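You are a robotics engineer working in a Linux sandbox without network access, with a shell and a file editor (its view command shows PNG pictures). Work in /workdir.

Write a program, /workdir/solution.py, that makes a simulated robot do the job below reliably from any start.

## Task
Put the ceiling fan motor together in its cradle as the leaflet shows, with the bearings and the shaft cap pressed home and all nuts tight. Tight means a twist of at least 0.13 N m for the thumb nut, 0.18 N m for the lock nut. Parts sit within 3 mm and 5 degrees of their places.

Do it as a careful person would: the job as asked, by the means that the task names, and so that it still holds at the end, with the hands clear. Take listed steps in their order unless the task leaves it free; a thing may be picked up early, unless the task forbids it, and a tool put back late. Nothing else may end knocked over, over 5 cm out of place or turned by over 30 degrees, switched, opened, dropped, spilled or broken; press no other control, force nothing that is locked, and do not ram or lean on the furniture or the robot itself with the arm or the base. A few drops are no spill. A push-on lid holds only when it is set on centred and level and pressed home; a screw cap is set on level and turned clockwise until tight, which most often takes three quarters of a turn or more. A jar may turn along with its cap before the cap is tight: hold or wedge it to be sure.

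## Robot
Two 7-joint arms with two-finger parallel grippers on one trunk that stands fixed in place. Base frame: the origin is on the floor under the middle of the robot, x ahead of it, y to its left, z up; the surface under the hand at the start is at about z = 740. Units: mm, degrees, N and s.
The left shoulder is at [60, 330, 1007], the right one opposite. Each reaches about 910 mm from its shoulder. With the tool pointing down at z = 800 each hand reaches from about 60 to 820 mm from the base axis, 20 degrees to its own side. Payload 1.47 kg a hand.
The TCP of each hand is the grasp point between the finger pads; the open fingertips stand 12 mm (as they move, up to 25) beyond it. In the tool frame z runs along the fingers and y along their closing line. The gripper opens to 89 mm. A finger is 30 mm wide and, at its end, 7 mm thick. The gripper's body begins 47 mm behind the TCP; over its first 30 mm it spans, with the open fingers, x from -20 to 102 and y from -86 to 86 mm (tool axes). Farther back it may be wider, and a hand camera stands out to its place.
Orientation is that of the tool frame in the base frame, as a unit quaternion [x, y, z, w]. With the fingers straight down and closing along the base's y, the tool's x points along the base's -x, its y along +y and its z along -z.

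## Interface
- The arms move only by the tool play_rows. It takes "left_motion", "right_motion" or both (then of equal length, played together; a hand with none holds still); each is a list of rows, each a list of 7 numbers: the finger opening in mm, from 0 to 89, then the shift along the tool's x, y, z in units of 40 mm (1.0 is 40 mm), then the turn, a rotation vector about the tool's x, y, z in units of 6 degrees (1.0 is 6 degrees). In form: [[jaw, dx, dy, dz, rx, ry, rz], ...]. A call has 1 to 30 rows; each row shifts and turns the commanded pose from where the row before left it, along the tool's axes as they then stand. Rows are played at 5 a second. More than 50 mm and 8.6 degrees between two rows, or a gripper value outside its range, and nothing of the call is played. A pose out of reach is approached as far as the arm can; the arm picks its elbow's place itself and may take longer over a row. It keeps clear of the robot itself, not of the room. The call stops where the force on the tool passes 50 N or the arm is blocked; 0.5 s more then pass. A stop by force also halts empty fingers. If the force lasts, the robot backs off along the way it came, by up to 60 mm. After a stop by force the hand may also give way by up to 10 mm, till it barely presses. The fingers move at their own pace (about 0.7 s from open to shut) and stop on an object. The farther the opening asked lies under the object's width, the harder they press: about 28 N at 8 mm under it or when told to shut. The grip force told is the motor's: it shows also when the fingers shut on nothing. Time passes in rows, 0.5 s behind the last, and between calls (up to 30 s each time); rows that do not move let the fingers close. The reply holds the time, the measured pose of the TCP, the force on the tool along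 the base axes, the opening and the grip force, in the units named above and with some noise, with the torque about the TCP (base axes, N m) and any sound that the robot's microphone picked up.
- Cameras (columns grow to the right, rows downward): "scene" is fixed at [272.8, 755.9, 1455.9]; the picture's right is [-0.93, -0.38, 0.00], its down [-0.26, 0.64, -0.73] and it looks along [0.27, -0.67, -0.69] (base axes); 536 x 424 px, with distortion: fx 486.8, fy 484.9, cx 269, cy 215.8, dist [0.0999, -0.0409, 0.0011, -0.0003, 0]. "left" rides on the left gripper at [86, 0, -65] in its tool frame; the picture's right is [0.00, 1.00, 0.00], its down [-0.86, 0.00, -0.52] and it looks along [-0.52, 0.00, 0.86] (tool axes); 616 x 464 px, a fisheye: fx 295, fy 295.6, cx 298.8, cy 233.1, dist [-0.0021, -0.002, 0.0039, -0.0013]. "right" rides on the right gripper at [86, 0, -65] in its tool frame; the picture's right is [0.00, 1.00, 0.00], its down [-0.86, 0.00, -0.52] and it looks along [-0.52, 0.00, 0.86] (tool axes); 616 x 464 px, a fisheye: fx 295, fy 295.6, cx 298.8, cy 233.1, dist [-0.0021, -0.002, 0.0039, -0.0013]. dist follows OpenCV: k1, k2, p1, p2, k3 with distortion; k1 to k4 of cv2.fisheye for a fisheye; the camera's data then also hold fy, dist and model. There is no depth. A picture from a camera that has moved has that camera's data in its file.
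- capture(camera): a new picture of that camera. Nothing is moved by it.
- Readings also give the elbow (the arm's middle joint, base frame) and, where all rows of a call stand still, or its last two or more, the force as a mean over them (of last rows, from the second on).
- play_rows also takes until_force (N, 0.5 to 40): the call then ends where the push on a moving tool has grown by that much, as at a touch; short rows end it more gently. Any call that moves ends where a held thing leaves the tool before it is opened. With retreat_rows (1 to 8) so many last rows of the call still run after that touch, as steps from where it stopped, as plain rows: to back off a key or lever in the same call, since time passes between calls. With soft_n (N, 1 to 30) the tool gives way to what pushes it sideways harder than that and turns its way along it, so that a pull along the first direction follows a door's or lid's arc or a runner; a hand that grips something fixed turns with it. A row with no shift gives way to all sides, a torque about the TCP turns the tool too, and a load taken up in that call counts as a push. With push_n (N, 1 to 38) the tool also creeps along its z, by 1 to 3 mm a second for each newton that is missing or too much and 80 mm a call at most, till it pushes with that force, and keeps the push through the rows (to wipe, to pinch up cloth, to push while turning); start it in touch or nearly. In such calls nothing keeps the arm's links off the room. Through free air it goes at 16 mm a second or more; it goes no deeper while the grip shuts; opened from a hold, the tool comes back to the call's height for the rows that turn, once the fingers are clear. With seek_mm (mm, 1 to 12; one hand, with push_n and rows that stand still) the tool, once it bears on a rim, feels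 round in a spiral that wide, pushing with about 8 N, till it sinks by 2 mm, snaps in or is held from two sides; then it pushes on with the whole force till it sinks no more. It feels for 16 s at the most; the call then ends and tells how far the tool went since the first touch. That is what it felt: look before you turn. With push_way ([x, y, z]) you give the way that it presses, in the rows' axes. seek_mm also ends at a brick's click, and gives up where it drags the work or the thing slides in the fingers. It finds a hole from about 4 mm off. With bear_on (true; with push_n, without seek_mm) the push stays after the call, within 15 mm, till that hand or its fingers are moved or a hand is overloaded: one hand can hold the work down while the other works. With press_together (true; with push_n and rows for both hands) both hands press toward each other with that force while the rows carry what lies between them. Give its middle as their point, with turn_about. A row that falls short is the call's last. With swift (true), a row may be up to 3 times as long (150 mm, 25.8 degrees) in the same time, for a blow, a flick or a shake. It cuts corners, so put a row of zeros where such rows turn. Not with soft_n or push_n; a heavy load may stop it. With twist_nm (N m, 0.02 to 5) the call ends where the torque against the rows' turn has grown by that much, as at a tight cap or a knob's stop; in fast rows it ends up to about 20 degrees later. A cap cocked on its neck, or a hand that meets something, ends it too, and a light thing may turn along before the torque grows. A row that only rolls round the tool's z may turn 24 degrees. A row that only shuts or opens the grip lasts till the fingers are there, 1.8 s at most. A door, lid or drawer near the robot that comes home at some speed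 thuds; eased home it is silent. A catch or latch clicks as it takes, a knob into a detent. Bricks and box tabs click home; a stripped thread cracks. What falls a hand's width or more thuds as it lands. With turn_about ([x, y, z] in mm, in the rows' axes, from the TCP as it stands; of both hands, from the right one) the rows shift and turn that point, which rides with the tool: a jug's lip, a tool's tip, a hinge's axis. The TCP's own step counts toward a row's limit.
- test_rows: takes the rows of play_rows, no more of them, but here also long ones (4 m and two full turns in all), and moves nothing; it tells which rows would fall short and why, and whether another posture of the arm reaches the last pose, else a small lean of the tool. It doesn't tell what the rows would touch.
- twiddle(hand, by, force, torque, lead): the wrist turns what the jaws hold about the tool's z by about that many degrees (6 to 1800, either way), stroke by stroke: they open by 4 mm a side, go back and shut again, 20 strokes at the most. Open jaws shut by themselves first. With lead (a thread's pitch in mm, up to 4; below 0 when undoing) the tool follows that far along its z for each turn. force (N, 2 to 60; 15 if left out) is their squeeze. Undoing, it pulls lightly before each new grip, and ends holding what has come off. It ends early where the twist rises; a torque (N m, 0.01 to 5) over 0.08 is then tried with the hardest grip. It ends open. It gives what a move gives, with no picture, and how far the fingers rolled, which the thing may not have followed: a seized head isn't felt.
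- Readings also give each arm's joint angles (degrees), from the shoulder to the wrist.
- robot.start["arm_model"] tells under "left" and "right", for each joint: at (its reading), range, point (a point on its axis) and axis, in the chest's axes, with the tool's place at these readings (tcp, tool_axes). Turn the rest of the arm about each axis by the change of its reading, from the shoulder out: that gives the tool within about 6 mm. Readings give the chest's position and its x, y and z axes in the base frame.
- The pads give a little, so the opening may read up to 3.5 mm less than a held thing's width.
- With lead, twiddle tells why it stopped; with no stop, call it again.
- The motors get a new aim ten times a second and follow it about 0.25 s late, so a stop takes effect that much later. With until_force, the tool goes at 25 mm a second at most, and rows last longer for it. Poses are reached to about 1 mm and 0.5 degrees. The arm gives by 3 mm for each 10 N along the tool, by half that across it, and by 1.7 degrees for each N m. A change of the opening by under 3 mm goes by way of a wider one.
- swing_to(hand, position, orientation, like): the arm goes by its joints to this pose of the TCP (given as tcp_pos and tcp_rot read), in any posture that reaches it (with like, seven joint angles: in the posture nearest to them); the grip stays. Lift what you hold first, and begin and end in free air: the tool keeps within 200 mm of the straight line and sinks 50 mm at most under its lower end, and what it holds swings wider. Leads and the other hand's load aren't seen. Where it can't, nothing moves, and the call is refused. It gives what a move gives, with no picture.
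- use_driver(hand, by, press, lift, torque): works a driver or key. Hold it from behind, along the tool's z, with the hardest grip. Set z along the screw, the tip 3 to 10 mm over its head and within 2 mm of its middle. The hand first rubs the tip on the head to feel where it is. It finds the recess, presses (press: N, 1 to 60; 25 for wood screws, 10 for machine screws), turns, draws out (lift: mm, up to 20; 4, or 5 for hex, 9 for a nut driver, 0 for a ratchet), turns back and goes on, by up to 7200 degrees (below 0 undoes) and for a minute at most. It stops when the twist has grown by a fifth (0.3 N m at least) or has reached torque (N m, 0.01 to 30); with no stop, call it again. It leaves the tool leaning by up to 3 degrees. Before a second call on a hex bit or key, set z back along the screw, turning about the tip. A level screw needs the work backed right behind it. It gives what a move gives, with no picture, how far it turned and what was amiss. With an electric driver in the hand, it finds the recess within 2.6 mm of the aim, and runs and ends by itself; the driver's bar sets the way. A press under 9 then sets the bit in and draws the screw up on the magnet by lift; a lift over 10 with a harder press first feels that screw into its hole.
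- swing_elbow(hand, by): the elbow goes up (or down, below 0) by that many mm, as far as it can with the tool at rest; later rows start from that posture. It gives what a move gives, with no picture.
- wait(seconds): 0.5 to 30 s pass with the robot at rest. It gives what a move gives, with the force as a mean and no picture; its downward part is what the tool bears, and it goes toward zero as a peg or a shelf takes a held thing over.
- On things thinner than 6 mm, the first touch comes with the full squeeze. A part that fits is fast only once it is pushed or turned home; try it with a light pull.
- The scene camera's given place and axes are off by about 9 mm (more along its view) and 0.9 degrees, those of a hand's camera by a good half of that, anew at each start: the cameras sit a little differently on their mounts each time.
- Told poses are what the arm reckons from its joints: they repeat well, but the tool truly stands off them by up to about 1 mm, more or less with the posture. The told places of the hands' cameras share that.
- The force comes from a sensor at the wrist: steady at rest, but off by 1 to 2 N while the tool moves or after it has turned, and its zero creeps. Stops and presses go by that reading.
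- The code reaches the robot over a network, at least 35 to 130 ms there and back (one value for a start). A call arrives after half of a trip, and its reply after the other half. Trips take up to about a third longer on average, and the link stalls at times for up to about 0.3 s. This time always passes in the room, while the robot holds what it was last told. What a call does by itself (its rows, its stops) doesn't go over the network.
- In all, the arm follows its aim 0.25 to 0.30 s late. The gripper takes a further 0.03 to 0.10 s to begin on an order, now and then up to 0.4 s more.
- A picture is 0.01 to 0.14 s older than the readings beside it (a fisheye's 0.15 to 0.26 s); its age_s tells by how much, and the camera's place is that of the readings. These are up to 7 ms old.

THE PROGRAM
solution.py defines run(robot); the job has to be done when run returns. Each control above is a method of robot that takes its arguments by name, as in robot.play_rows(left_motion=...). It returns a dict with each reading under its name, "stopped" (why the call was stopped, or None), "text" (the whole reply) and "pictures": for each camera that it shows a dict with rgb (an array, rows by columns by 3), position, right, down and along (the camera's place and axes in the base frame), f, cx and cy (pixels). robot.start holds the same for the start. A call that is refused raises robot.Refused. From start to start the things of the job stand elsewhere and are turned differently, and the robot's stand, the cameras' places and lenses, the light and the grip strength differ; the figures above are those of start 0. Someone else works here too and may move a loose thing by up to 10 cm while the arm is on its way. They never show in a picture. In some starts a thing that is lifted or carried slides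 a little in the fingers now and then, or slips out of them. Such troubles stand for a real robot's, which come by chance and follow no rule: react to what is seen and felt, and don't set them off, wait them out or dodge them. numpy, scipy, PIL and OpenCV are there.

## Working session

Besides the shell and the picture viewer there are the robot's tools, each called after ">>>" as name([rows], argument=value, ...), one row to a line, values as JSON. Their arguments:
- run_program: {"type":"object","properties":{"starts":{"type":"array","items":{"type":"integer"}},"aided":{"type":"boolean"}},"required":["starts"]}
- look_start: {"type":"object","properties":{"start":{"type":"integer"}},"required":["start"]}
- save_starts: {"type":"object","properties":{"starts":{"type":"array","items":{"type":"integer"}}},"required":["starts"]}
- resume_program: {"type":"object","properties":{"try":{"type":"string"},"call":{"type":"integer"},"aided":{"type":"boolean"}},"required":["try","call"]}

Start 0 reads:
time: 0.0
left_tcp_pos: [423.9, 186.4, 1041.9]
left_tcp_rot: [-0.001, 1.0, 0.0, -0.001]
left_force: [0.0, 0.0, 0.0]
left_moment: [0.0, 0.0, 0.0]
left_opening: 88.8
left_finger_force: 0.1
left_joint angles: [39.1, -17.6, -15.2, 121.9, -4.7, 75.3, -154.1]
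left_elbow: [36.9, 366.2, 1302.1]
right_tcp_pos: [430.0, -170.4, 1031.8]
right_tcp_rot: [0.0, 1.0, 0.0, 0.0]
right_force: [0.0, 0.0, 0.0]
right_moment: [0.0, 0.0, 0.0]
right_opening: 88.8
right_finger_force: 0.0
right_joint angles: [82.4, -24.6, -49.7, 120.8, -19.0, 76.5, -139.9]
right_elbow: [88.0, -426.1, 1288.1]
chest position: [0.0, -0.0, 1006.9]
chest axes: [[1.0, -0.0002, 0.0], [0.0002, 1.0, 0.0], [0.0, 0.0, 1.0]]
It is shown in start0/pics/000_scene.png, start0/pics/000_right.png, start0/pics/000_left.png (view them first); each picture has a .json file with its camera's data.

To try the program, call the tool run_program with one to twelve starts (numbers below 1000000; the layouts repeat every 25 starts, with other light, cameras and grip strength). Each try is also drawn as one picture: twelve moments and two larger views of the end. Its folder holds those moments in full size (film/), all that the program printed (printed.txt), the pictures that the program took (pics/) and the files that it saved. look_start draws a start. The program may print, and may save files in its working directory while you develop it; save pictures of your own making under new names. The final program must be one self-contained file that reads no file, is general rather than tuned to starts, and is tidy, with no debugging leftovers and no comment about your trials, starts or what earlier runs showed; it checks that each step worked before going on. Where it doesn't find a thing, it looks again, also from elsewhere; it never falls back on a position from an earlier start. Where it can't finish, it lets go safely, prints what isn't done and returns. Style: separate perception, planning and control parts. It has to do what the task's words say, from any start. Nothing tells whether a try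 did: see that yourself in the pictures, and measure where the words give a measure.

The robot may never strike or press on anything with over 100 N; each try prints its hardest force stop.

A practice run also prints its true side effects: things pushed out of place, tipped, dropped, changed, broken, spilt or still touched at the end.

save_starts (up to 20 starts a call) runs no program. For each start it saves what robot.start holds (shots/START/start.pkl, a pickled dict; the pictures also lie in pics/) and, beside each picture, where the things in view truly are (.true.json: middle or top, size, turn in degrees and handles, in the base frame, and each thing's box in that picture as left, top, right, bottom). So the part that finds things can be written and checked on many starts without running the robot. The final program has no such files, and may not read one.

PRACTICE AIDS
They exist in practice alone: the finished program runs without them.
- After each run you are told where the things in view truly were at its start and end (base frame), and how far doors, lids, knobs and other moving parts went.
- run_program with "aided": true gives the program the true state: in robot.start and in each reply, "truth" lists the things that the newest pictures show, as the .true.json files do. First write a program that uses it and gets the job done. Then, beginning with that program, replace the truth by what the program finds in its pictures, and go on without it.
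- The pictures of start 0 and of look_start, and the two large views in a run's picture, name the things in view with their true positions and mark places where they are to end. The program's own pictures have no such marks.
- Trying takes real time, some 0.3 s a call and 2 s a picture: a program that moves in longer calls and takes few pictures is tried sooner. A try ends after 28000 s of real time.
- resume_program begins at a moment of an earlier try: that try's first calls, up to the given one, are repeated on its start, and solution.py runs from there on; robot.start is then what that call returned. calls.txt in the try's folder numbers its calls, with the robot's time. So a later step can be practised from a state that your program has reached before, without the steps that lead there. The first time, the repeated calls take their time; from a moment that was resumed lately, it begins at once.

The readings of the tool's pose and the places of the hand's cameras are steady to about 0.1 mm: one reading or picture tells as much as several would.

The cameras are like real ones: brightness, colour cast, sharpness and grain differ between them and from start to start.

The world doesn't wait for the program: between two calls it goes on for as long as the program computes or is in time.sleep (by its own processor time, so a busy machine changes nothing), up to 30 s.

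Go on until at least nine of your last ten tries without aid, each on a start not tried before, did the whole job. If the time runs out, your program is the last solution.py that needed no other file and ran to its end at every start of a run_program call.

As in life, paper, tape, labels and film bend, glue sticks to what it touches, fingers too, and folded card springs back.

```bash
cd /workdir; ls -laR . | head -50; cat start0/pics/*.json; nproc; free -g; python3 -c "import cv2, numpy, scipy; print(cv2.__version__, numpy.__version__, scipy.__version__)"
```

```text
.:
total 16
drwxr-xr-x  4 agent agent 4096 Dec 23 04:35 .
drwxr-xr-x 22 root  root  4096 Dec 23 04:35 ..
drwxr-xr-x  2 agent agent 4096 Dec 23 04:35 pics
drwxr-xr-x  3 agent agent 4096 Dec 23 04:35 start0

./pics:
total 8
drwxr-xr-x 2 agent agent 4096 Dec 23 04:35 .
drwxr-xr-x 4 agent agent 4096 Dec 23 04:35 ..

./start0:
total 12
drwxr-xr-x 3 agent agent 4096 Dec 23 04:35 .
drwxr-xr-x 4 agent agent 4096 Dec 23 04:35 ..
drwxr-xr-x 2 agent agent 4096 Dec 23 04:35 pics

./start0/pics:
total 1140
drwxr-xr-x 2 agent agent   4096 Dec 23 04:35 .
drwxr-xr-x 3 agent agent   4096 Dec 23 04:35 ..
-rw-r--r-- 1 agent agent    271 Jan  1  1970 000_left.json
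-rw-r--r-- 1 agent agent 436918 Jan  1  1970 000_left.png
-rw-r--r-- 1 agent agent    271 Jan  1  1970 000_right.json
-rw-r--r-- 1 agent agent 369734 Jan  1  1970 000_right.png
-rw-r--r-- 1 agent agent    275 Jan  1  1970 000_scene.json
-rw-r--r-- 1 agent agent 333206 Jan  1  1970 000_scene.png
{"position": [337.8, 185.0, 1107.0], "right": [-0.0001, 1.0, -0.0012], "down": [0.8564, 0.0008, 0.5163], "along": [0.5163, -0.001, -0.8564], "f": 295.0, "cx": 298.8, "cy": 233.1, "fy": 295.6, "dist": [-0.0021, -0.002, 0.0039, -0.0013], "model": "fisheye", "age_s": 0.197}{"position": [343.2, -170.5, 1096.3], "right": [0.001, 1.0, -0.0011], "down": [0.8557, -0.0002, 0.5174], "along": [0.5174, -0.0015, -0.8557], "f": 295.0, "cx": 298.8, "cy": 233.1, "fy": 295.6, "dist": [-0.0021, -0.002, 0.0039, -0.0013], "model": "fisheye", "age_s": 0.23}{"position": [272.8, 755.9, 1455.9], "right": [-0.9258, -0.378, 0.0], "down": [-0.2602, 0.6372, -0.7254], "along": [0.2742, -0.6716, -0.6883], "f": 486.8, "cx": 269.0, "cy": 215.8, "fy": 484.9, "dist": [0.0999, -0.0409, 0.0011, -0.0003, 0], "model": "radial", "age_s": 0.098}2
               total        used        free      shared  buff/cache   available
Mem:               3           0           3           0           0           3
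Swap:              0           0           0
4.12.0 2.3.5 1.16.1
```

View /workdir/start0/pics/000_scene.png

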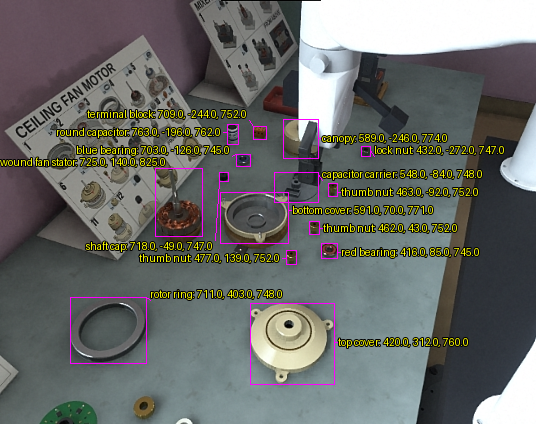

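View /workdir/start0/pics/000_right.png

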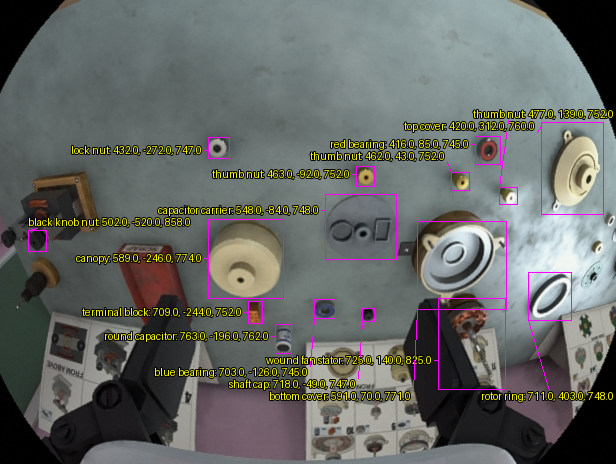

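View /workdir/start0/pics/000_left.png

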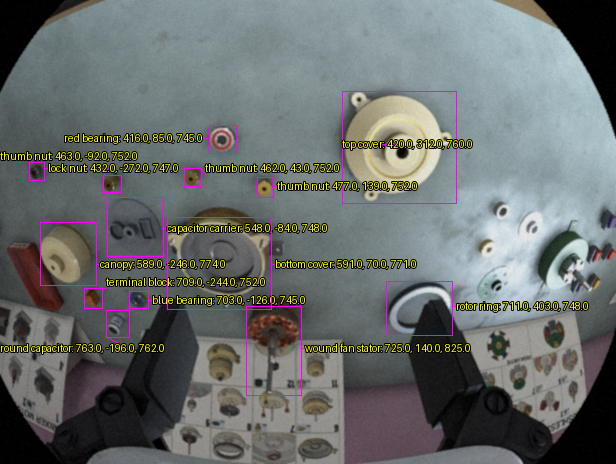

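>>> save_starts(starts=[0,1,2,3,4,5,6,7,8,9,10,11])

```text
shots/0: start.pkl, pics/000_scene.true.json, pics/000_right.true.json, pics/000_left.true.json
shots/1: start.pkl, pics/000_scene.true.json, pics/000_right.true.json, pics/000_left.true.json
shots/2: start.pkl, pics/000_scene.true.json, pics/000_right.true.json, pics/000_left.true.json
shots/3: start.pkl, pics/000_scene.true.json, pics/000_right.true.json, pics/000_left.true.json
shots/4: start.pkl, pics/000_scene.true.json, pics/000_right.true.json, pics/000_left.true.json
shots/5: start.pkl, pics/000_scene.true.json, pics/000_right.true.json, pics/000_left.true.json
shots/6: start.pkl, pics/000_scene.true.json, pics/000_right.true.json, pics/000_left.true.json
shots/7: start.pkl, pics/000_scene.true.json, pics/000_right.true.json, pics/000_left.true.json
shots/8: start.pkl, pics/000_scene.true.json, pics/000_right.true.json, pics/000_left.true.json
shots/9: start.pkl, pics/000_scene.true.json, pics/000_right.true.json, pics/000_left.true.json
shots/10: start.pkl, pics/000_scene.true.json, pics/000_right.true.json, pics/000_left.true.json
shots/11: start.pkl, pics/000_scene.true.json, pics/000_right.true.json, pics/000_left.true.json
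```

```bash
cd /workdir; ls -R shots/0; cat shots/0/pics/000_scene.true.json; echo; python3 -c "
import pickle
s=pickle.load(open('shots/0/start.pkl','rb'))
for k,v in s.items():
    if k=='pictures':
        for c,p in v.items(): print(c,{a:(b if a!='rgb' else b.shape) for a,b in p.items()})
    else: print(k,v)
"
```

```text
shots/0:
pics
start.pkl

shots/0/pics:
000_left.json
000_left.png
000_left.true.json
000_right.json
000_right.png
000_right.true.json
000_scene.json
000_scene.png
000_scene.true.json
{"time_s": 0.0, "things": [{"name": "rotor ring", "centre": [711.0, 403.0, 748.0], "size": [120.0, 120.0, 16.0], "yaw": -102.0, "tilt": 0, "foot_top_z": [740.0, 756.0], "box": [70, 297, 146, 363]}, {"name": "wound fan stator", "centre": [725.0, 140.0, 825.0], "size": [92.0, 92.0, 150.0], "yaw": -90.0, "tilt": 0, "foot_top_z": [750.0, 900.0], "box": [155, 168, 202, 236]}, {"name": "top cover", "centre": [420.0, 312.0, 760.0], "size": [146.0, 148.0, 40.0], "yaw": 12.0, "tilt": 0, "foot_top_z": [740.0, 780.0], "box": [250, 303, 334, 384]}, {"name": "capacitor carrier", "centre": [548.0, -84.0, 748.0], "size": [104.0, 104.0, 16.0], "yaw": -87.0, "tilt": 0, "foot_top_z": [740.0, 756.0], "box": [274, 172, 318, 202]}, {"name": "round capacitor", "centre": [763.0, -196.0, 762.0], "size": [27.0, 27.0, 45.0], "yaw": -70.0, "tilt": 0, "foot_top_z": [740.0, 785.0], "box": [227, 124, 238, 144]}, {"name": "terminal block", "centre": [709.0, -244.0, 752.0], "size": [16.0, 30.0, 24.0], "yaw": 94.0, "tilt": 0, "foot_top_z": [740.0, 764.0], "box": [253, 126, 266, 139]}, {"name": "canopy", "centre": [589.0, -246.0, 774.0], "size": [103.0, 101.0, 69.0], "yaw": -95.0, "tilt": 0, "foot_top_z": [740.0, 809.0], "box": [283, 119, 318, 158]}, {"name": "thumb nut", "centre": [462.0, 43.0, 752.0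], "size": [20.0, 19.0, 25.0], "yaw": 96.0, "tilt": 0, "foot_top_z": [740.0, 765.0], "box": [309, 221, 319, 234]}, {"name": "thumb nut", "centre": [477.0, 139.0, 752.0], "size": [20.0, 19.0, 25.0], "yaw": 152.0, "tilt": 0, "foot_top_z": [740.0, 765.0], "box": [286, 250, 296, 264]}, {"name": "thumb nut", "centre": [463.0, -92.0, 752.0], "size": [20.0, 19.0, 25.0], "yaw": 140.0, "tilt": 0, "foot_top_z": [740.0, 765.0], "box": [328, 183, 337, 196]}, {"name": "red bearing", "centre": [416.0, 85.0, 745.0], "size": [32.0, 32.0, 10.0], "yaw": -180.0, "tilt": 0, "foot_top_z": [740.0, 750.0], "box": [321, 243, 337, 258]}, {"name": "blue bearing", "centre": [703.0, -126.0, 745.0], "size": [35.0, 35.0, 11.0], "yaw": 5.0, "tilt": 0, "foot_top_z": [740.0, 751.0], "box": [236, 154, 250, 166]}, {"name": "lock nut", "centre": [432.0, -272.0, 747.0], "size": [24.0, 23.0, 14.0], "yaw": -127.0, "tilt": 0, "foot_top_z": [740.0, 754.0], "box": [361, 146, 370, 156]}, {"name": "shaft cap", "centre": [718.0, -49.0, 747.0], "size": [20.0, 20.0, 14.0], "yaw": -34.0, "tilt": 0, "foot_top_z": [740.0, 754.0], "box": [219, 172, 228, 181]}, {"name": "bottom cover", "centre": [591.0, 70.0, 771.0], "size": [147.0, 148.0, 46.0], "yaw": -90.0, "tilt": 0, "foot_top_z": [748.0, 794.0], "box": [220, 192, 288, 243]}, {"name": "black knob nut", "centre": [502.0, -520.0, 858.0], "size": [25.0, 24.0, 20.0], "yaw": -90.0, "tilt": 0, "foot_top_z": [848.0, 868.0]}]}
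stopped None
text time: 0.0
left_tcp_pos: [423.9, 186.4, 1041.9]
left_tcp_rot: [-0.001, 1.0, 0.0, -0.001]
left_force: [0.0, 0.0, 0.0]
left_moment: [0.0, 0.0, 0.0]
left_opening: 88.8
left_finger_force: 0.1
left_joint angles: [39.1, -17.6, -15.2, 121.9, -4.7, 75.3, -154.1]
left_elbow: [36.9, 366.2, 1302.1]
right_tcp_pos: [430.0, -170.4, 1031.8]
right_tcp_rot: [0.0, 1.0, 0.0, 0.0]
right_force: [0.0, 0.0, 0.0]
right_moment: [0.0, 0.0, 0.0]
right_opening: 88.8
right_finger_force: 0.0
right_joint angles: [82.4, -24.6, -49.7, 120.8, -19.0, 76.5, -139.9]
right_elbow: [88.0, -426.1, 1288.1]
chest position: [0.0, -0.0, 1006.9]
chest axes: [[1.0, -0.0002, 0.0], [0.0002, 1.0, 0.0], [0.0, 0.0, 1.0]]
time 0.0
left_tcp_pos [423.9, 186.4, 1041.9]
left_tcp_rot [-0.001, 1.0, 0.0, -0.001]
left_force [0.0, 0.0, 0.0]
left_moment [0.0, 0.0, 0.0]
left_opening 88.8
left_finger_force 0.1
left_joint angles [39.1, -17.6, -15.2, 121.9, -4.7, 75.3, -154.1]
left_elbow [36.9, 366.2, 1302.1]
right_tcp_pos [430.0, -170.4, 1031.8]
right_tcp_rot [0.0, 1.0, 0.0, 0.0]
right_force [0.0, 0.0, 0.0]
right_moment [0.0, 0.0, 0.0]
right_opening 88.8
right_finger_force 0.0
right_joint angles [82.4, -24.6, -49.7, 120.8, -19.0, 76.5, -139.9]
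right_elbow [88.0, -426.1, 1288.1]
chest position [0.0, -0.0, 1006.9]
chest axes [[1.0, -0.0002, 0.0], [0.0002, 1.0, 0.0], [0.0, 0.0, 1.0]]
scene {'position': array([ 272.8,  755.9, 1455.9]), 'right': array([-0.9258, -0.378 ,  0.    ]), 'down': array([-0.2602,  0.6372, -0.7254]), 'along': array([ 0.2742, -0.6716, -0.6883]), 'f': 486.8, 'cx': 269.0, 'cy': 215.8, 'fy': 484.9, 'dist': array([ 0.0999, -0.0409,  0.0011, -0.0003,  0.    ]), 'model': 'radial', 'age_s': 0.098, 'rgb': (424, 536, 3)}
right {'position': array([ 343.2, -170.5, 1096.3]), 'right': array([ 0.001 ,  1.    , -0.0011]), 'down': array([ 8.557e-01, -2.000e-04,  5.174e-01]), 'along': array([ 0.5174, -0.0015, -0.8557]), 'f': 295.0, 'cx': 298.8, 'cy': 233.1, 'fy': 295.6, 'dist': array([-0.0021, -0.002 ,  0.0039, -0.0013]), 'model': 'fisheye', 'age_s': 0.23, 'rgb': (464, 616, 3)}
left {'position': array([ 337.8,  185. , 1107. ]), 'right': array([-1.0e-04,  1.0e+00, -1.2e-03]), 'down': array([8.564e-01, 8.000e-04, 5.163e-01]), 'along': array([ 0.5163, -0.001 , -0.8564]), 'f': 295.0, 'cx': 298.8, 'cy': 233.1, 'fy': 295.6, 'dist': array([-0.0021, -0.002 ,  0.0039, -0.0013]), 'model': 'fisheye', 'age_s': 0.197, 'rgb': (464, 616, 3)}
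arm_model {'left': {'at': [39.06, -17.65, -15.17, 121.89, -4.67, 75.31, -154.14], 'range': [[-175.0, 175.0], [-116.0, 118.0], [-175.0, 175.0], [-3.0, 181.0], [-175.0, 175.0], [-95.0, 178.0], [-175.0, 175.0]], 'point': [[60.0, 330.0, 0.0], [60.0, 330.0, 0.0], [-9.0, 386.0, 279.2], [37.2, 366.2, 294.6], [355.9, 219.4, 281.9], [355.9, 219.4, 281.9], [424.2, 186.3, 184.8]], 'axis': [[0.0, 0.0, -1.0], [0.6302, 0.7764, 0.0], [0.2354, -0.1911, -0.9529], [0.4146, 0.9066, -0.0793], [-0.8707, 0.4205, 0.2549], [0.4347, 0.9006, -0.0006], [0.0016, -0.0001, 1.0]], 'slides': [False, False, False, False, False, False, False], 'tcp': [424.0, 186.3, 35.0], 'tool_axes': [[-1.0, -0.0015, 0.0016], [-0.0015, 1.0, 0.0001], [-0.0016, 0.0001, -1.0]]}, 'right': {'at': [82.42, -24.61, -49.66, 120.81, -19.04, 76.46, -139.95], 'range': [[-175.0, 175.0], [-116.0, 118.0], [-175.0, 175.0], [-3.0, 181.0], [-175.0, 175.0], [-95.0, 178.0], [-175.0, 175.0]], 'point': [[60.0, -330.0, 0.0], [60.0, -330.0, 0.0], [43.9, -451.0, 266.4], [87.6, -425.6, 280.5], [371.8, -219.5, 271.6], [371.8, -219.5, 271.6], [429.9, -170.5, 174.6]], 'axis': [[0.0, 0.0, 1.0], [-0.9913, 0.1319, 0.0], [-0.0549, -0.4128, 0.9091], [-0.5503, 0.7723, 0.3174], [0.7437, 0.6262, -0.2342], [-0.644, 0.765, 0.0003], [-0.0002, 0.0002, -1.0]], 'slides': [False, False, False, False, False, False, False], 'tcp': [429.9, -170.5, 24.8], 'tool_axes': [[-1.0, -0.0006, 0.0002], [-0.0006, 1.0, 0.0003], [-0.0002, 0.0002, -1.0]]}}
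```

>>> save_starts(starts=[12,13,14,15,16,17,18,19,20,21,22,23,24])

```text
shots/12: start.pkl, pics/000_scene.true.json, pics/000_right.true.json, pics/000_left.true.json
shots/13: start.pkl, pics/000_scene.true.json, pics/000_right.true.json, pics/000_left.true.json
shots/14: start.pkl, pics/000_scene.true.json, pics/000_right.true.json, pics/000_left.true.json
shots/15: start.pkl, pics/000_scene.true.json, pics/000_right.true.json, pics/000_left.true.json
shots/16: start.pkl, pics/000_scene.true.json, pics/000_right.true.json, pics/000_left.true.json
shots/17: start.pkl, pics/000_scene.true.json, pics/000_right.true.json, pics/000_left.true.json
shots/18: start.pkl, pics/000_scene.true.json, pics/000_right.true.json, pics/000_left.true.json
shots/19: start.pkl, pics/000_scene.true.json, pics/000_right.true.json, pics/000_left.true.json
shots/20: start.pkl, pics/000_scene.true.json, pics/000_right.true.json, pics/000_left.true.json
shots/21: start.pkl, pics/000_scene.true.json, pics/000_right.true.json, pics/000_left.true.json
shots/22: start.pkl, pics/000_scene.true.json, pics/000_right.true.json, pics/000_left.true.json
shots/23: start.pkl, pics/000_scene.true.json, pics/000_right.true.json, pics/000_left.true.json
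shots/24: start.pkl, pics/000_scene.true.json, pics/000_right.true.json, pics/000_left.true.json
```

```bash
cd /workdir; mkdir -p tools view; cat > tools/lay.py <<'E'
import json,glob,pickle
import numpy as np
def truth(i):
    d={}
    L=[]
    for c in ['scene','left','right']:
        for t in json.load(open(f'/workdir/shots/{i}/pics/000_{c}.true.json'))['things']:
            k=(t['name'],tuple(t['centre']))
            if k not in d: d[k]=t
    return list(d.values())
if __name__=='__main__':
  for i in range(25):
    s=pickle.load(open(f'/workdir/shots/{i}/start.pkl','rb'))
    print(i,s['left_tcp_pos'],s['right_tcp_pos'],s['chest position'],s['pictures']['scene']['position'])
    print('   '+'; '.join(f"{t['name'][:9]} {t['centre'][0]:.0f},{t['centre'][1]:.0f},{t['foot_top_z'][0]:.0f} y{t['yaw']:.0f}"+(f" T{t['tilt']}" if t['tilt'] else '') for t in truth(i)))
E
python3 tools/lay.py
python3 - <<'E'
import cv2,numpy as np
ims=[cv2.imread(f'/workdir/shots/{i}/pics/000_scene.png') for i in range(12)]
print([i.shape for i in ims])
ims=[cv2.resize(i,(536,424)) for i in ims]
cv2.imwrite('/workdir/view/a.png',np.vstack([np.hstack(ims[r*3:r*3+3]) for r in range(3)]))
E
```

```text
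0 [423.9, 186.4, 1041.9] [430.0, -170.4, 1031.8] [0.0, -0.0, 1006.9] [ 272.8  755.9 1455.9]
   rotor rin 711,403,740 y-102; wound fan 725,140,750 y-90; top cover 420,312,740 y12; capacitor 548,-84,740 y-87; round cap 763,-196,740 y-70; terminal  709,-244,740 y94; canopy 589,-246,740 y-95; thumb nut 462,43,740 y96; thumb nut 477,139,740 y152; thumb nut 463,-92,740 y140; red beari 416,85,740 y-180; blue bear 703,-126,740 y5; lock nut 432,-272,740 y-127; shaft cap 718,-49,740 y-34; bottom co 591,70,748 y-90; black kno 502,-520,848 y-90
1 [444.1, 129.5, 1036.5] [414.0, -207.4, 1086.5] [-0.1, -0.1, 1007.2] [ 256.1  729.5 1471.3]
   rotor rin 760,362,740 y-14; wound fan 713,148,750 y-93; top cover 467,219,740 y-6; capacitor 592,-156,740 y-83; round cap 599,142,740 y171; terminal  458,-125,740 y-113; canopy 643,-310,740 y-126; thumb nut 470,-338,740 y-42; thumb nut 470,-69,740 y42; thumb nut 408,87,740 y105; red beari 590,201,740 y-108; blue bear 698,-124,740 y177; lock nut 491,-257,740 y2; shaft cap 710,-171,740 y162; bottom co 591,20,748 y-90; wooden st 713,148,740 y-93
2 [459.6, 55.9, 994.5] [431.4, -314.6, 1061.1] [-0.1, -0.0, 1006.8] [  21.1 -869.5 1129.8]
   rotor rin 761,324,740 y-165; wound fan 712,114,750 y-97; top cover 481,256,740 y72; capacitor 662,-292,740 y-176; round cap 481,79,740 y-11; terminal  518,-295,740 y-94; canopy 454,-473,740 y165; thumb nut 631,-141,740 y4; thumb nut 821,-351,740 y-151; thumb nut 533,-129,740 y-6; red beari 655,211,740 y-128; blue bear 460,-250,740 y22; lock nut 302,-207,740 y151; shaft cap 759,-64,740 y-96; bottom co 591,-30,748 y-90; wooden st 712,114,740 y-97
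3 [443.4, 132.5, 998.9] [388.6, -251.7, 1100.4] [-0.0, 0.1, 1007.0] [ 319.2 -784.3 1381.5]
   rotor rin 814,319,740 y-57; wound fan 717,148,750 y-107; top cover 525,223,740 y55; capacitor 587,-210,740 y-90; round cap 573,-385,740 y-103; terminal  480,-160,740 y58; canopy 825,-347,740 y152; thumb nut 713,-130,740 y-86; thumb nut 387,57,740 y-98; thumb nut 668,-229,740 y136; red beari 721,-239,740 y-33; blue bear 640,-341,740 y-159; lock nut 468,-75,740 y12; shaft cap 504,-281,740 y-23; bottom co 591,-30,748 y-90; wooden st 717,148,740 y-107
4 [381.4, 89.9, 1081.2] [467.7, -321.2, 1052.8] [-0.1, -0.2, 1007.0] [ 345.3 -667.9 1557.6]
   rotor rin 870,308,740 y-119; wound fan 728,25,750 y-91; top cover 480,209,740 y92; capacitor 633,-235,740 y163; round cap 474,-16,740 y-51; terminal  356,-91,740 y-112; canopy 487,-299,740 y-168; thumb nut 436,-437,740 y171; thumb nut 732,-291,740 y43; thumb nut 484,-81,740 y-127; red beari 752,-236,740 y-8; blue bear 727,-374,740 y137; lock nut 438,-66,740 y-152; shaft cap 557,-436,740 y99; black kno 502,-620,848 y-90; bottom co 591,-30,748 y-90
5 [453.3, 92.6, 1050.6] [427.8, -319.4, 1066.1] [-0.1, 0.1, 1007.1] [  223.9 -1062.4  1550.6]
   rotor rin 765,326,740 y-92; wound fan 671,186,750 y-104; top cover 473,202,740 y-86; capacitor 578,-184,740 y-81; round cap 796,-303,740 y-51; terminal  483,-12,740 y66; canopy 581,-346,740 y-77; thumb nut 316,-223,740 y142; thumb nut 552,86,740 y-148; thumb nut 461,-352,740 y-110; red beari 754,-43,740 y-43; blue bear 692,-209,740 y-164; lock nut 745,-338,740 y36; shaft cap 461,-234,740 y57; bottom co 591,-30,748 y-90; black kno 502,-620,848 y-90
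6 [426.8, 178.9, 1024.7] [579.0, -269.9, 991.6] [-0.1, -0.0, 1007.0] [  33.4  722.6 1470.1]
   rotor rin 818,399,740 y102; wound fan 654,336,740 y-176; top cover 468,271,740 y36; capacitor 570,-85,740 y-87; round cap 372,-97,740 y178; terminal  713,27,740 y55; canopy 611,-236,740 y-94; thumb nut 489,-270,740 y-129; thumb nut 712,-331,740 y-23; thumb nut 305,-195,740 y-131; red beari 472,134,740 y86; blue bear 461,61,740 y36; lock nut 408,-144,740 y-176; shaft cap 404,15,740 y-178; black kno 502,-520,848 y-90; scrap tra 667,-415,740 y-90
7 [451.1, 210.8, 1012.3] [373.3, -118.9, 1085.6] [0.1, 0.1, 1007.0] [ 297.  -585.7 1468.1]
   rotor rin 693,399,740 y8; wound fan 675,223,750 y-75; top cover 481,292,740 y1; capacitor 563,-132,740 y136; round cap 675,-220,740 y-32; terminal  738,108,740 y151; canopy 386,-11,740 y110; thumb nut 712,-103,740 y-91; thumb nut 587,222,740 y-153; thumb nut 530,-272,740 y148; red beari 751,-20,740 y88; blue bear 610,-249,740 y-6; lock nut 669,-44,740 y52; shaft cap 415,-155,740 y110; bottom co 591,70,748 y-90; wooden st 675,223,740 y-75
8 [548.3, 331.4, 993.7] [426.7, -180.5, 1054.4] [-0.1, 0.2, 1006.9] [ 195.   166.7 2221.1]
   rotor rin 787,457,740 y65; wound fan 729,219,750 y-93; top cover 550,404,740 y64; capacitor 679,-38,740 y-80; round cap 801,-220,740 y-158; terminal  447,167,740 y-31; canopy 631,-233,740 y166; thumb nut 425,-31,740 y100; thumb nut 524,-109,740 y16; thumb nut 363,-261,740 y139; red beari 556,266,740 y57; blue bear 640,246,740 y-26; lock nut 386,171,740 y87; shaft cap 446,-85,740 y6; bottom co 591,120,748 y-90; wooden st 729,219,740 y-93
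9 [435.6, 156.3, 1056.7] [407.8, -218.8, 1090.6] [0.2, 0.0, 1007.0] [ 248.1 -587.7 1495.5]
   rotor rin 802,339,740 y166; wound fan 721,173,750 y-84; top cover 405,184,740 y-87; capacitor 670,-154,740 y-148; round cap 690,-284,740 y-91; terminal  392,-82,740 y89; canopy 567,-312,740 y-87; thumb nut 457,-146,740 y-156; thumb nut 486,-381,740 y103; thumb nut 740,-256,740 y-92; red beari 741,-12,740 y-173; blue bear 480,-86,740 y-74; lock nut 385,-125,740 y107; shaft cap 780,-338,740 y-140; bottom co 591,20,748 y-90; wooden st 721,173,740 y-84
10 [355.9, 163.3, 1093.7] [406.9, -219.8, 1082.2] [-0.0, -0.0, 1006.9] [ 294.6   63.8 1874.3]
   rotor rin 841,398,740 y2; wound fan 725,209,750 y-96; top cover 496,338,740 y74; capacitor 554,-121,740 y-79; round cap 458,51,740 y-118; terminal  618,-260,740 y85; canopy 342,-266,740 y160; thumb nut 541,-289,740 y-154; thumb nut 738,11,740 y-65; thumb nut 693,-103,740 y22; red beari 446,115,740 y100; blue bear 724,-304,740 y-47; lock nut 744,-98,740 y-149; shaft cap 335,-54,740 y-110; black kno 502,-520,848 y-90; bottom co 591,70,748 y-90
11 [443.6, 130.5, 998.6] [522.1, -312.3, 1020.8] [0.1, -0.2, 1006.9] [ 341.9  728.7 1366.3]
   rotor rin 764,294,740 y118; wound fan 724,130,750 y-82; top cover 340,111,740 y75; capacitor 579,-188,740 y-96; round cap 752,-120,740 y-150; terminal  499,-365,740 y135; canopy 590,-334,740 y-92; thumb nut 638,-429,740 y-129; thumb nut 408,-438,740 y154; thumb nut 681,-148,740 y-20; red beari 573,182,740 y-81; blue bear 399,-116,740 y3; lock nut 719,-268,740 y-159; shaft cap 796,-288,740 y24; bottom co 591,-30,748 y-90; black kno 502,-620,848 y-90
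12 [422.3, 189.5, 1060.5] [393.0, -243.6, 1063.1] [-0.1, 0.1, 1006.9] [ 118.9  733.2 1494. ]
   rotor rin 707,419,740 y167; wound fan 700,252,750 y-64; top cover 453,308,740 y43; capacitor 498,-185,740 y32; round cap 870,-124,740 y-78; terminal  759,59,740 y31; canopy 358,-242,740 y178; thumb nut 394,45,740 y-99; thumb nut 613,-222,740 y-170; thumb nut 621,-326,740 y-20; red beari 468,130,740 y-104; blue bear 781,-257,740 y-167; lock nut 443,66,740 y111; shaft cap 551,-322,740 y-139; black kno 502,-520,848 y-90; bottom co 591,70,748 y-90
13 [437.8, 150.4, 1000.6] [422.5, -191.0, 1036.9] [-0.0, -0.1, 1007.1] [ 129.3 -561.4 1917.1]
   rotor rin 728,416,740 y-120; wound fan 726,166,750 y-97; top cover 391,281,740 y56; capacitor 544,-100,740 y60; round cap 702,4,740 y-85; terminal  703,-83,740 y-64; canopy 579,-274,740 y-71; thumb nut 442,111,740 y-158; thumb nut 394,-85,740 y-107; thumb nut 700,-227,740 y48; red beari 647,280,740 y73; blue bear 542,190,740 y114; lock nut 376,-280,740 y-25; shaft cap 452,-241,740 y44; bottom co 591,70,748 y-90; wooden st 726,166,740 y-97
14 [455.8, 288.1, 1073.5] [434.4, -161.8, 1064.9] [-0.1, -0.2, 1007.2] [ 309.9  196.1 1796.5]
   rotor rin 691,470,740 y155; wound fan 721,217,750 y-90; top cover 373,303,740 y105; capacitor 613,-65,740 y-146; round cap 722,10,740 y43; terminal  401,-36,740 y88; canopy 590,-207,740 y176; thumb nut 457,-62,740 y166; thumb nut 369,-241,740 y-13; thumb nut 585,241,740 y169; red beari 640,319,740 y-136; blue bear 729,103,740 y55; lock nut 473,-188,740 y-10; shaft cap 483,133,740 y-165; black kno 502,-470,848 y-90; bottom co 591,120,748 y-90
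15 [434.6, 159.8, 1046.9] [423.4, -187.5, 1039.3] [-0.2, 0.1, 1007.1] [ 320.9  753.9 1485.6]
   rotor rin 738,394,740 y0; wound fan 716,233,750 y-95; top cover 511,278,740 y66; capacitor 690,-74,740 y177; round cap 710,-225,740 y164; terminal  439,-107,740 y-89; canopy 447,-309,740 y171; thumb nut 321,-137,740 y0; thumb nut 546,-37,740 y49; thumb nut 669,-267,740 y90; red beari 525,-92,740 y-6; blue bear 582,-178,740 y-172; lock nut 838,-202,740 y-165; shaft cap 492,-160,740 y-100; bottom co 591,70,748 y-90; black kno 502,-520,848 y-90
16 [421.7, 190.7, 1081.5] [421.9, -190.5, 1046.0] [-0.1, -0.0, 1006.9] [ 276.9  757.  1503.6]
   rotor rin 661,380,740 y20; wound fan 654,210,750 y-75; top cover 468,339,740 y-19; capacitor 399,46,740 y9; round cap 868,-152,740 y-31; terminal  669,-58,740 y145; canopy 536,-185,740 y122; thumb nut 473,170,740 y-137; thumb nut 737,-144,740 y5; thumb nut 463,-346,740 y-162; red beari 391,167,740 y159; blue bear 739,41,740 y94; lock nut 667,-157,740 y-15; shaft cap 422,-175,740 y161; bottom co 591,70,748 y-90; black kno 502,-520,848 y-90
17 [485.5, 223.9, 1003.9] [364.7, -143.0, 1091.9] [-0.0, 0.0, 1007.0] [  98.3  800.3 1371.2]
   rotor rin 643,404,740 y8; wound fan 733,136,740 y0; top cover 423,342,740 y-88; capacitor 594,-49,740 y-36; round cap 403,90,740 y149; terminal  338,-48,740 y28; canopy 652,-223,740 y-107; thumb nut 471,44,740 y38; thumb nut 489,-175,740 y-128; thumb nut 379,23,740 y-11; red beari 704,-25,740 y-157; blue bear 472,129,740 y102; lock nut 466,-52,740 y19; shaft cap 742,41,740 y-139; bottom co 591,120,748 y-90; wooden st 717,245,740 y-90
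18 [405.8, 223.2, 1097.3] [432.5, -163.8, 1049.3] [-0.1, -0.1, 1006.9] [ 355.7  750.9 1604.7]
   rotor rin 712,440,740 y-76; wound fan 688,277,750 y-90; top cover 449,329,740 y109; capacitor 373,-75,740 y-6; round cap 608,-34,740 y-143; terminal  725,-75,740 y-91; canopy 684,-162,740 y-91; thumb nut 476,173,740 y-33; thumb nut 507,5,740 y18; thumb nut 481,85,740 y103; red beari 455,38,740 y1; blue bear 750,36,740 y18; lock nut 534,-106,740 y-116; shaft cap 699,183,740 y-78; black kno 502,-470,848 y-90; bottom co 591,120,748 y-90
19 [378.6, 99.7, 1062.3] [469.3, -283.7, 1033.6] [0.2, -0.0, 1007.0] [ 165.2  702.2 1372.6]
   rotor rin 669,277,740 y-89; wound fan 717,95,750 y-90; top cover 471,149,740 y-106; capacitor 383,-323,740 y-152; round cap 723,-275,740 y59; terminal  438,-34,740 y-173; canopy 533,-336,740 y102; thumb nut 624,-253,740 y6; thumb nut 717,-43,740 y66; thumb nut 613,-186,740 y23; red beari 614,157,740 y37; blue bear 738,-186,740 y31; lock nut 816,-285,740 y63; shaft cap 383,-183,740 y81; black kno 502,-620,848 y-90; bottom co 591,-30,748 y-90
20 [429.1, 174.1, 1005.4] [429.1, -172.7, 1022.6] [0.1, 0.0, 1007.0] [ 290.   741.5 1495.6]
   rotor rin 733,414,740 y-179; wound fan 660,240,750 y-77; top cover 450,281,740 y-59; capacitor 606,-138,740 y-93; round cap 831,-222,740 y38; terminal  370,-96,740 y167; canopy 466,-320,740 y82; thumb nut 381,-50,740 y-28; thumb nut 671,-313,740 y38; thumb nut 689,-106,740 y69; red beari 729,-32,740 y1; blue bear 460,-9,740 y59; lock nut 703,-173,740 y77; shaft cap 507,-83,740 y-67; bottom co 591,70,748 y-90; wooden st 660,240,740 y-77
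21 [424.7, 185.7, 1070.5] [419.9, -194.1, 1046.0] [-0.1, 0.0, 1006.9] [ 152.4 -990.8 1590.5]
   rotor rin 726,416,740 y118; wound fan 675,261,750 y-71; top cover 453,304,740 y-77; capacitor 602,-84,740 y-11; round cap 313,-64,740 y-148; terminal  358,78,740 y-9; canopy 436,-318,740 y0; thumb nut 416,-108,740 y-71; thumb nut 499,-61,740 y-59; thumb nut 416,65,740 y92; red beari 478,97,740 y163; blue bear 560,-245,740 y-151; lock nut 736,-310,740 y-117; shaft cap 613,-198,740 y-43; bottom co 591,70,748 y-90; black kno 502,-520,848 y-90
22 [386.0, 66.8, 1094.6] [380.5, -316.8, 1065.8] [0.0, 0.3, 1006.9] [ 284.   613.3 1461.8]
   rotor rin 712,268,740 y180; wound fan 702,126,750 y-88; top cover 514,174,740 y113; capacitor 460,-211,740 y80; round cap 442,-2,740 y-180; terminal  633,-178,740 y120; canopy 540,-347,740 y-172; thumb nut 610,-234,740 y-19; thumb nut 343,-309,740 y-112; thumb nut 479,46,740 y-133; red beari 712,-83,740 y50; blue bear 733,-161,740 y31; lock nut 404,-385,740 y11; shaft cap 709,-356,740 y96; black kno 502,-620,848 y-90; bottom co 591,-30,748 y-90
23 [414.5, 207.3, 1046.1] [361.6, -149.7, 1098.1] [0.0, 0.1, 1007.0] [ 433.1 -488.9 1609.8]
   rotor rin 733,420,740 y104; wound fan 739,277,750 y-77; top cover 538,279,740 y86; capacitor 600,-117,740 y-89; round cap 464,91,740 y179; terminal  403,-239,740 y165; canopy 687,-282,740 y165; thumb nut 394,-71,740 y156; thumb nut 476,14,740 y76; thumb nut 750,-50,740 y138; red beari 796,-114,740 y120; blue bear 769,71,740 y-116; lock nut 500,-83,740 y146; shaft cap 508,96,740 y-150; bottom co 641,70,748 y-90; wooden st 739,277,740 y-77
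24 [441.6, 138.3, 1029.9] [385.7, -255.4, 1093.0] [-0.2, 0.0, 1006.9] [ 376.7  754.4 1421.2]
   rotor rin 746,346,740 y88; wound fan 764,202,750 y-90; top cover 533,201,740 y178; capacitor 425,28,740 y-139; round cap 734,-263,740 y99; terminal  723,-143,740 y-150; canopy 623,-209,740 y-67; thumb nut 807,97,740 y-50; thumb nut 443,-74,740 y150; thumb nut 442,-122,740 y178; red beari 606,344,740 y-147; blue bear 655,220,740 y-99; lock nut 569,-364,740 y-156; shaft cap 775,-147,740 y45; bottom co 641,20,748 y-90; black kno 552,-570,848 y-90
[(424, 536, 3), (424, 536, 3), (424, 536, 3), (424, 536, 3), (424, 536, 3), (424, 536, 3), (424, 536, 3), (424, 536, 3), (424, 536, 3), (424, 536, 3), (424, 536, 3), (424, 536, 3)]
```

View /workdir/view/a.png

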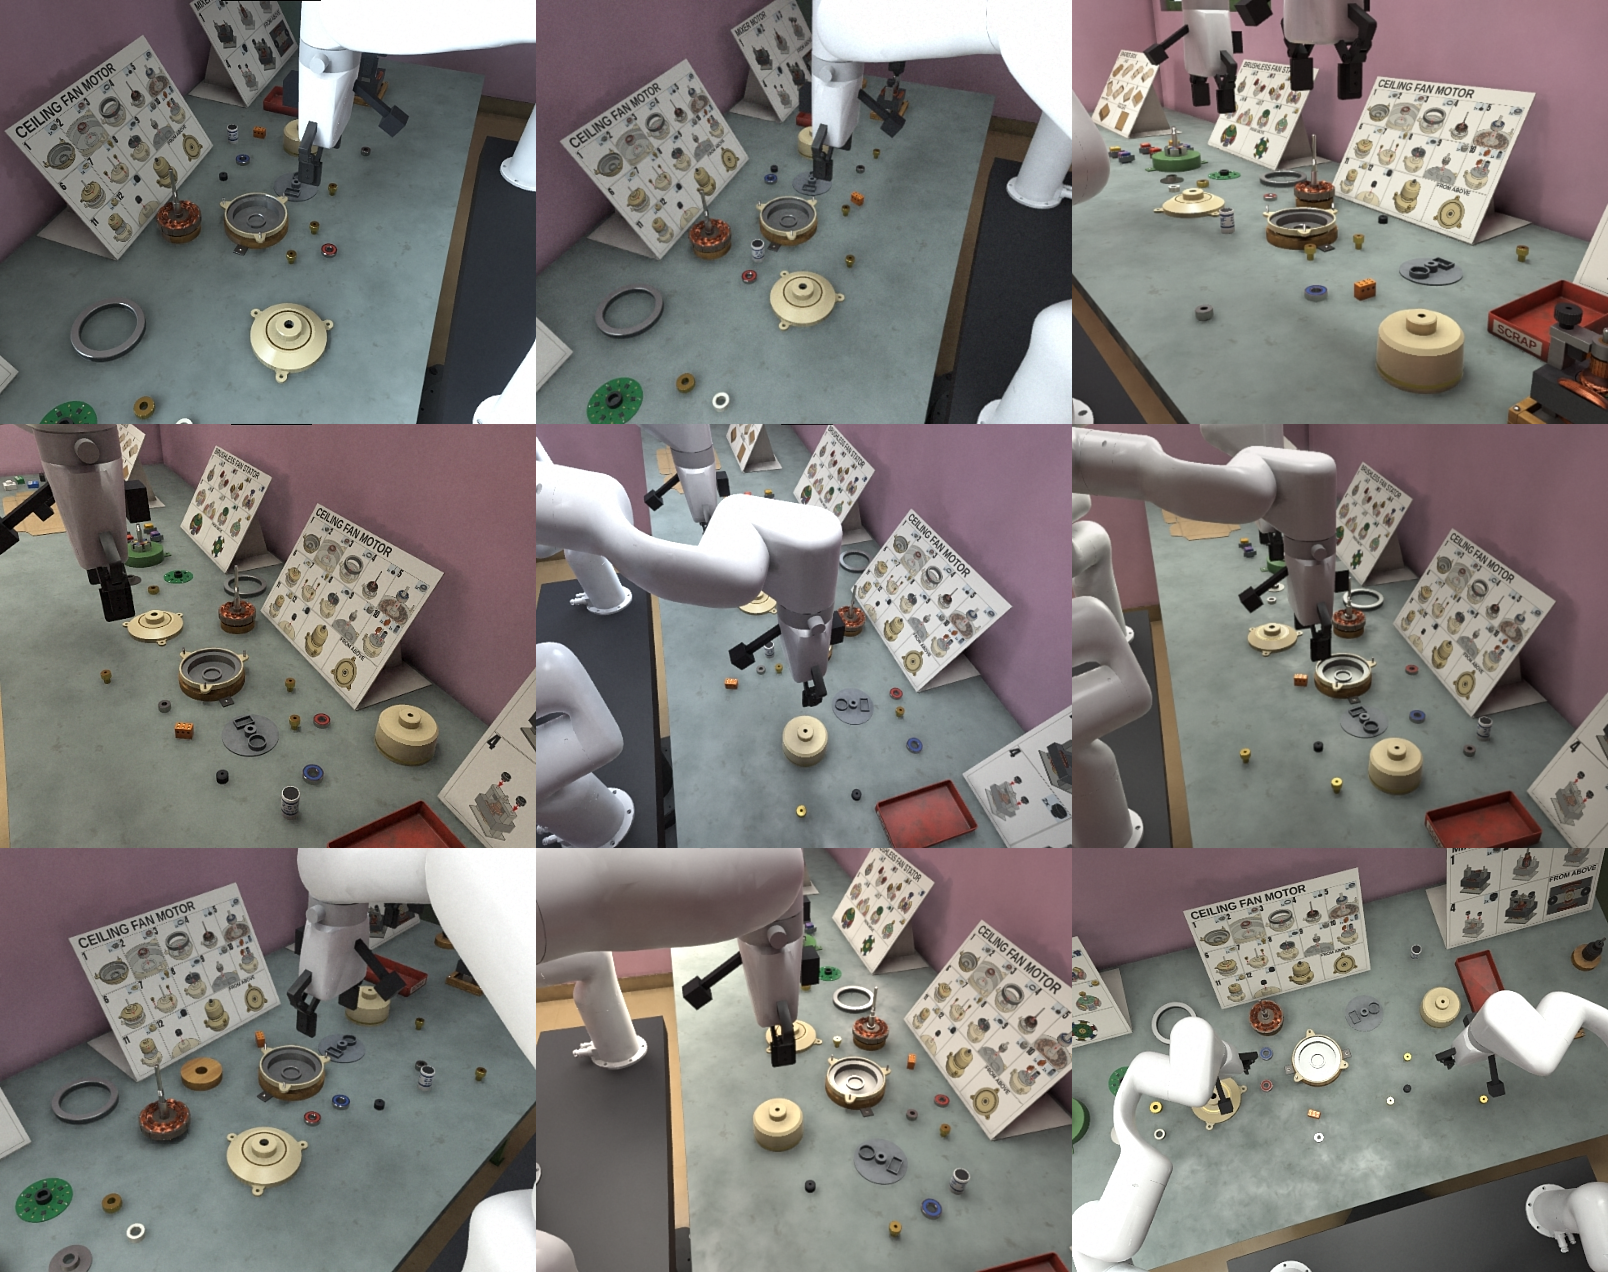

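```bash
cd /workdir; cat > tools/geo.py <<'E'
import numpy as np, cv2, json
from scipy.spatial.transform import Rotation as Rot
class Cam:
    def __init__(s,p):
        s.p=np.array(p['position'],float); s.R=np.array([p['right'],p['down'],p['along']],float)
        s.K=np.array([[p['f'],0,p['cx']],[0,p.get('fy',p['f']),p['cy']],[0,0,1.]]); s.d=np.array(p['dist'],float); s.fish=p['model']=='fisheye'
    def proj(s,X):
        X=np.asarray(X,float); sh=X.shape[:-1]; c=(X.reshape(-1,3)-s.p)@s.R.T
        if s.fish:
            r=np.hypot(c[:,0],c[:,1])+1e-9; t=np.arctan2(r,c[:,2]); k=s.d
            td=t*(1+k[0]*t**2+k[1]*t**4+k[2]*t**6+k[3]*t**8); u=c[:,:2]*(td/r)[:,None]
            return (u*[s.K[0,0],s.K[1,1]]+s.K[:2,2]).reshape(*sh,2)
        return cv2.projectPoints(c,np.zeros(3),np.zeros(3),s.K,s.d)[0].reshape(*sh,2)
    def ray(s,uv):
        uv=np.asarray(uv,float).reshape(-1,1,2)
        n=(cv2.fisheye.undistortPoints(uv,s.K,s.d) if s.fish else cv2.undistortPoints(uv,s.K,s.d)).reshape(-1,2)
        d=np.c_[n,np.ones(len(n))]@s.R
        return d/np.linalg.norm(d,axis=1)[:,None]
    def onz(s,uv,z):
        d=s.ray(uv); return s.p+d*((z-s.p[2])/d[:,2])[:,None]
def load(f):
    return cv2.imread(f+'.png'),Cam(json.load(open(f+'.json')))
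E
python3 - <<'E'
import sys; sys.path.insert(0,'/workdir/tools')
from geo import *
im,c=load('/workdir/shots/0/pics/000_scene')
print(c.onz([[119,259],[212,148]],740))
im,c2=load('/workdir/shots/15/pics/000_scene')
im,c3=load('/workdir/shots/2/pics/000_scene')
print(c3.onz([[1334-1072,205],[1474-1072,243]],740))
for uv in [[1378-1072,77],[1552-1072,94]]:
    d=c3.ray(uv)[0]; 
    for x in (850,880,900,920,950): print(c3.p+d*(x-c3.p[0])/d[0])
for uv in [[5,126],[142,36]]:
    d=c.ray(uv)[0]; 
    for x in (850,880,900,920,950): print(c.p+d*(x-c.p[0])/d[0])
E
```

```text
[[ 780.72927879  279.88123088  740.        ]
 [ 783.12647893 -117.49909801  740.        ]]
[[ 764.63182227  139.83799704  740.        ]
 [ 831.4716892  -215.86005271  740.        ]]
[ 850.           93.21575405 1026.44699337]
[ 880.          128.05888666 1022.7063851 ]
[ 900.          151.28764173 1020.21264625]
[ 920.          174.51639681 1017.7189074 ]
[ 950.          209.35952942 1013.97829912]
[ 850.         -329.31016148 1025.42043934]
[ 880.         -309.7593168  1021.64267746]
[ 900.         -296.72542034 1019.12416954]
[ 920.         -283.69152389 1016.60566163]
[ 950.         -264.14067921 1012.82789975]
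[ 850.          337.48735112 1058.78696059]
[ 880.          315.74033195 1038.14698973]
[ 900.          301.24231916 1024.38700915]
[ 920.          286.74430638 1010.62702857]
[950.         264.99728721 989.98705771]
[ 850.          -12.31085489 1052.47513249]
[ 880.          -52.238654   1031.50710403]
[ 900.          -78.85718674 1017.5284184 ]
[ 920.         -105.47571948 1003.54973276]
[ 950.        -145.4035186  982.5817043]
```

```bash
cd /workdir; cat > tools/lib0.py <<'E'
import numpy as np, cv2
from scipy.spatial.transform import Rotation as Rot
def down(yaw=0.,tilt=0.):
    return Rot.from_euler('z',yaw,degrees=True)*Rot.from_euler('y',180-tilt,degrees=True)
class Arm:
    def __init__(s,robot,side):
        s.r=robot; s.side=side; s.take(robot.start); s.p=s.mp.copy(); s.R=s.mR; s.jaw=min(89,s.opening)
    def take(s,r):
        s.last=r
        s.mp=np.array(r[s.side+'_tcp_pos']); s.mR=Rot.from_quat(r[s.side+'_tcp_rot']); s.opening=r[s.side+'_opening']; s.F=np.array(r[s.side+'_force'])
    def rows(s,p,R,jaw,step=40,turn=8):
        p=np.array(p,float); dr=(s.R.inv()*R).as_rotvec()
        n=max(1,int(np.ceil(max(np.linalg.norm(p-s.p)/step,np.degrees(np.linalg.norm(dr))/turn))))
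        out=[]
        for i in range(n):
            Ri=s.R*Rot.from_rotvec(dr*i/n)
            out.append([jaw,*(Ri.inv().apply((p-s.p)/n)/40),*(np.degrees(dr)/n/6)])
        return [[float(v) for v in r] for r in out]
    def play(s,rows,**k):
        r=s.r.play_rows(**{s.side+'_motion':rows},**k); s.take(r); return r
    def sync(s):
        s.p=s.mp.copy(); s.R=s.mR
    def move(s,p,R=None,jaw=None,step=40,turn=8,**k):
        R=s.R if R is None else R; s.jaw=s.jaw if jaw is None else jaw
        rows=s.rows(p,R,s.jaw,step,turn)
        for i in range(0,len(rows),30):
            r=s.play(rows[i:i+30],**k)
            if r['stopped']: break
        s.p=np.array(p,float); s.R=R
        print(s.side,'to',np.round(p,1),'err',np.round(s.mp-s.p,1),'rot',np.round(np.degrees((s.mR*R.inv()).as_rotvec()),1),'F',s.F,'open',s.opening,r['stopped'] or '')
        if r['stopped']: s.sync()
        return r
E
cat tools/lib0.py > solution.py; cat >> solution.py <<'E'
def run(robot):
    L=Arm(robot,'left'); Rr=Arm(robot,'right')
    print(robot.start.keys()); print(robot.start.get('truth'))
    r=Rr.move([450,-300,1050],down()); print(r['text']); print(r['pictures'].keys(), r.keys())
    r=L.move([650,80,1000],down(0,36))
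    robot.capture(camera='left')
    for z,x in ((1010,810),(930,785),(860,755)):
      for y in (200,120,40,-40)[::(1 if z!=930 else -1)]:
        L.move([x,y,z],down(0,36))
        r=robot.capture(camera='left')
    print(r['text'])
    L.move([700,0,950],down(0,36))
E
```

```text
(no output)
```

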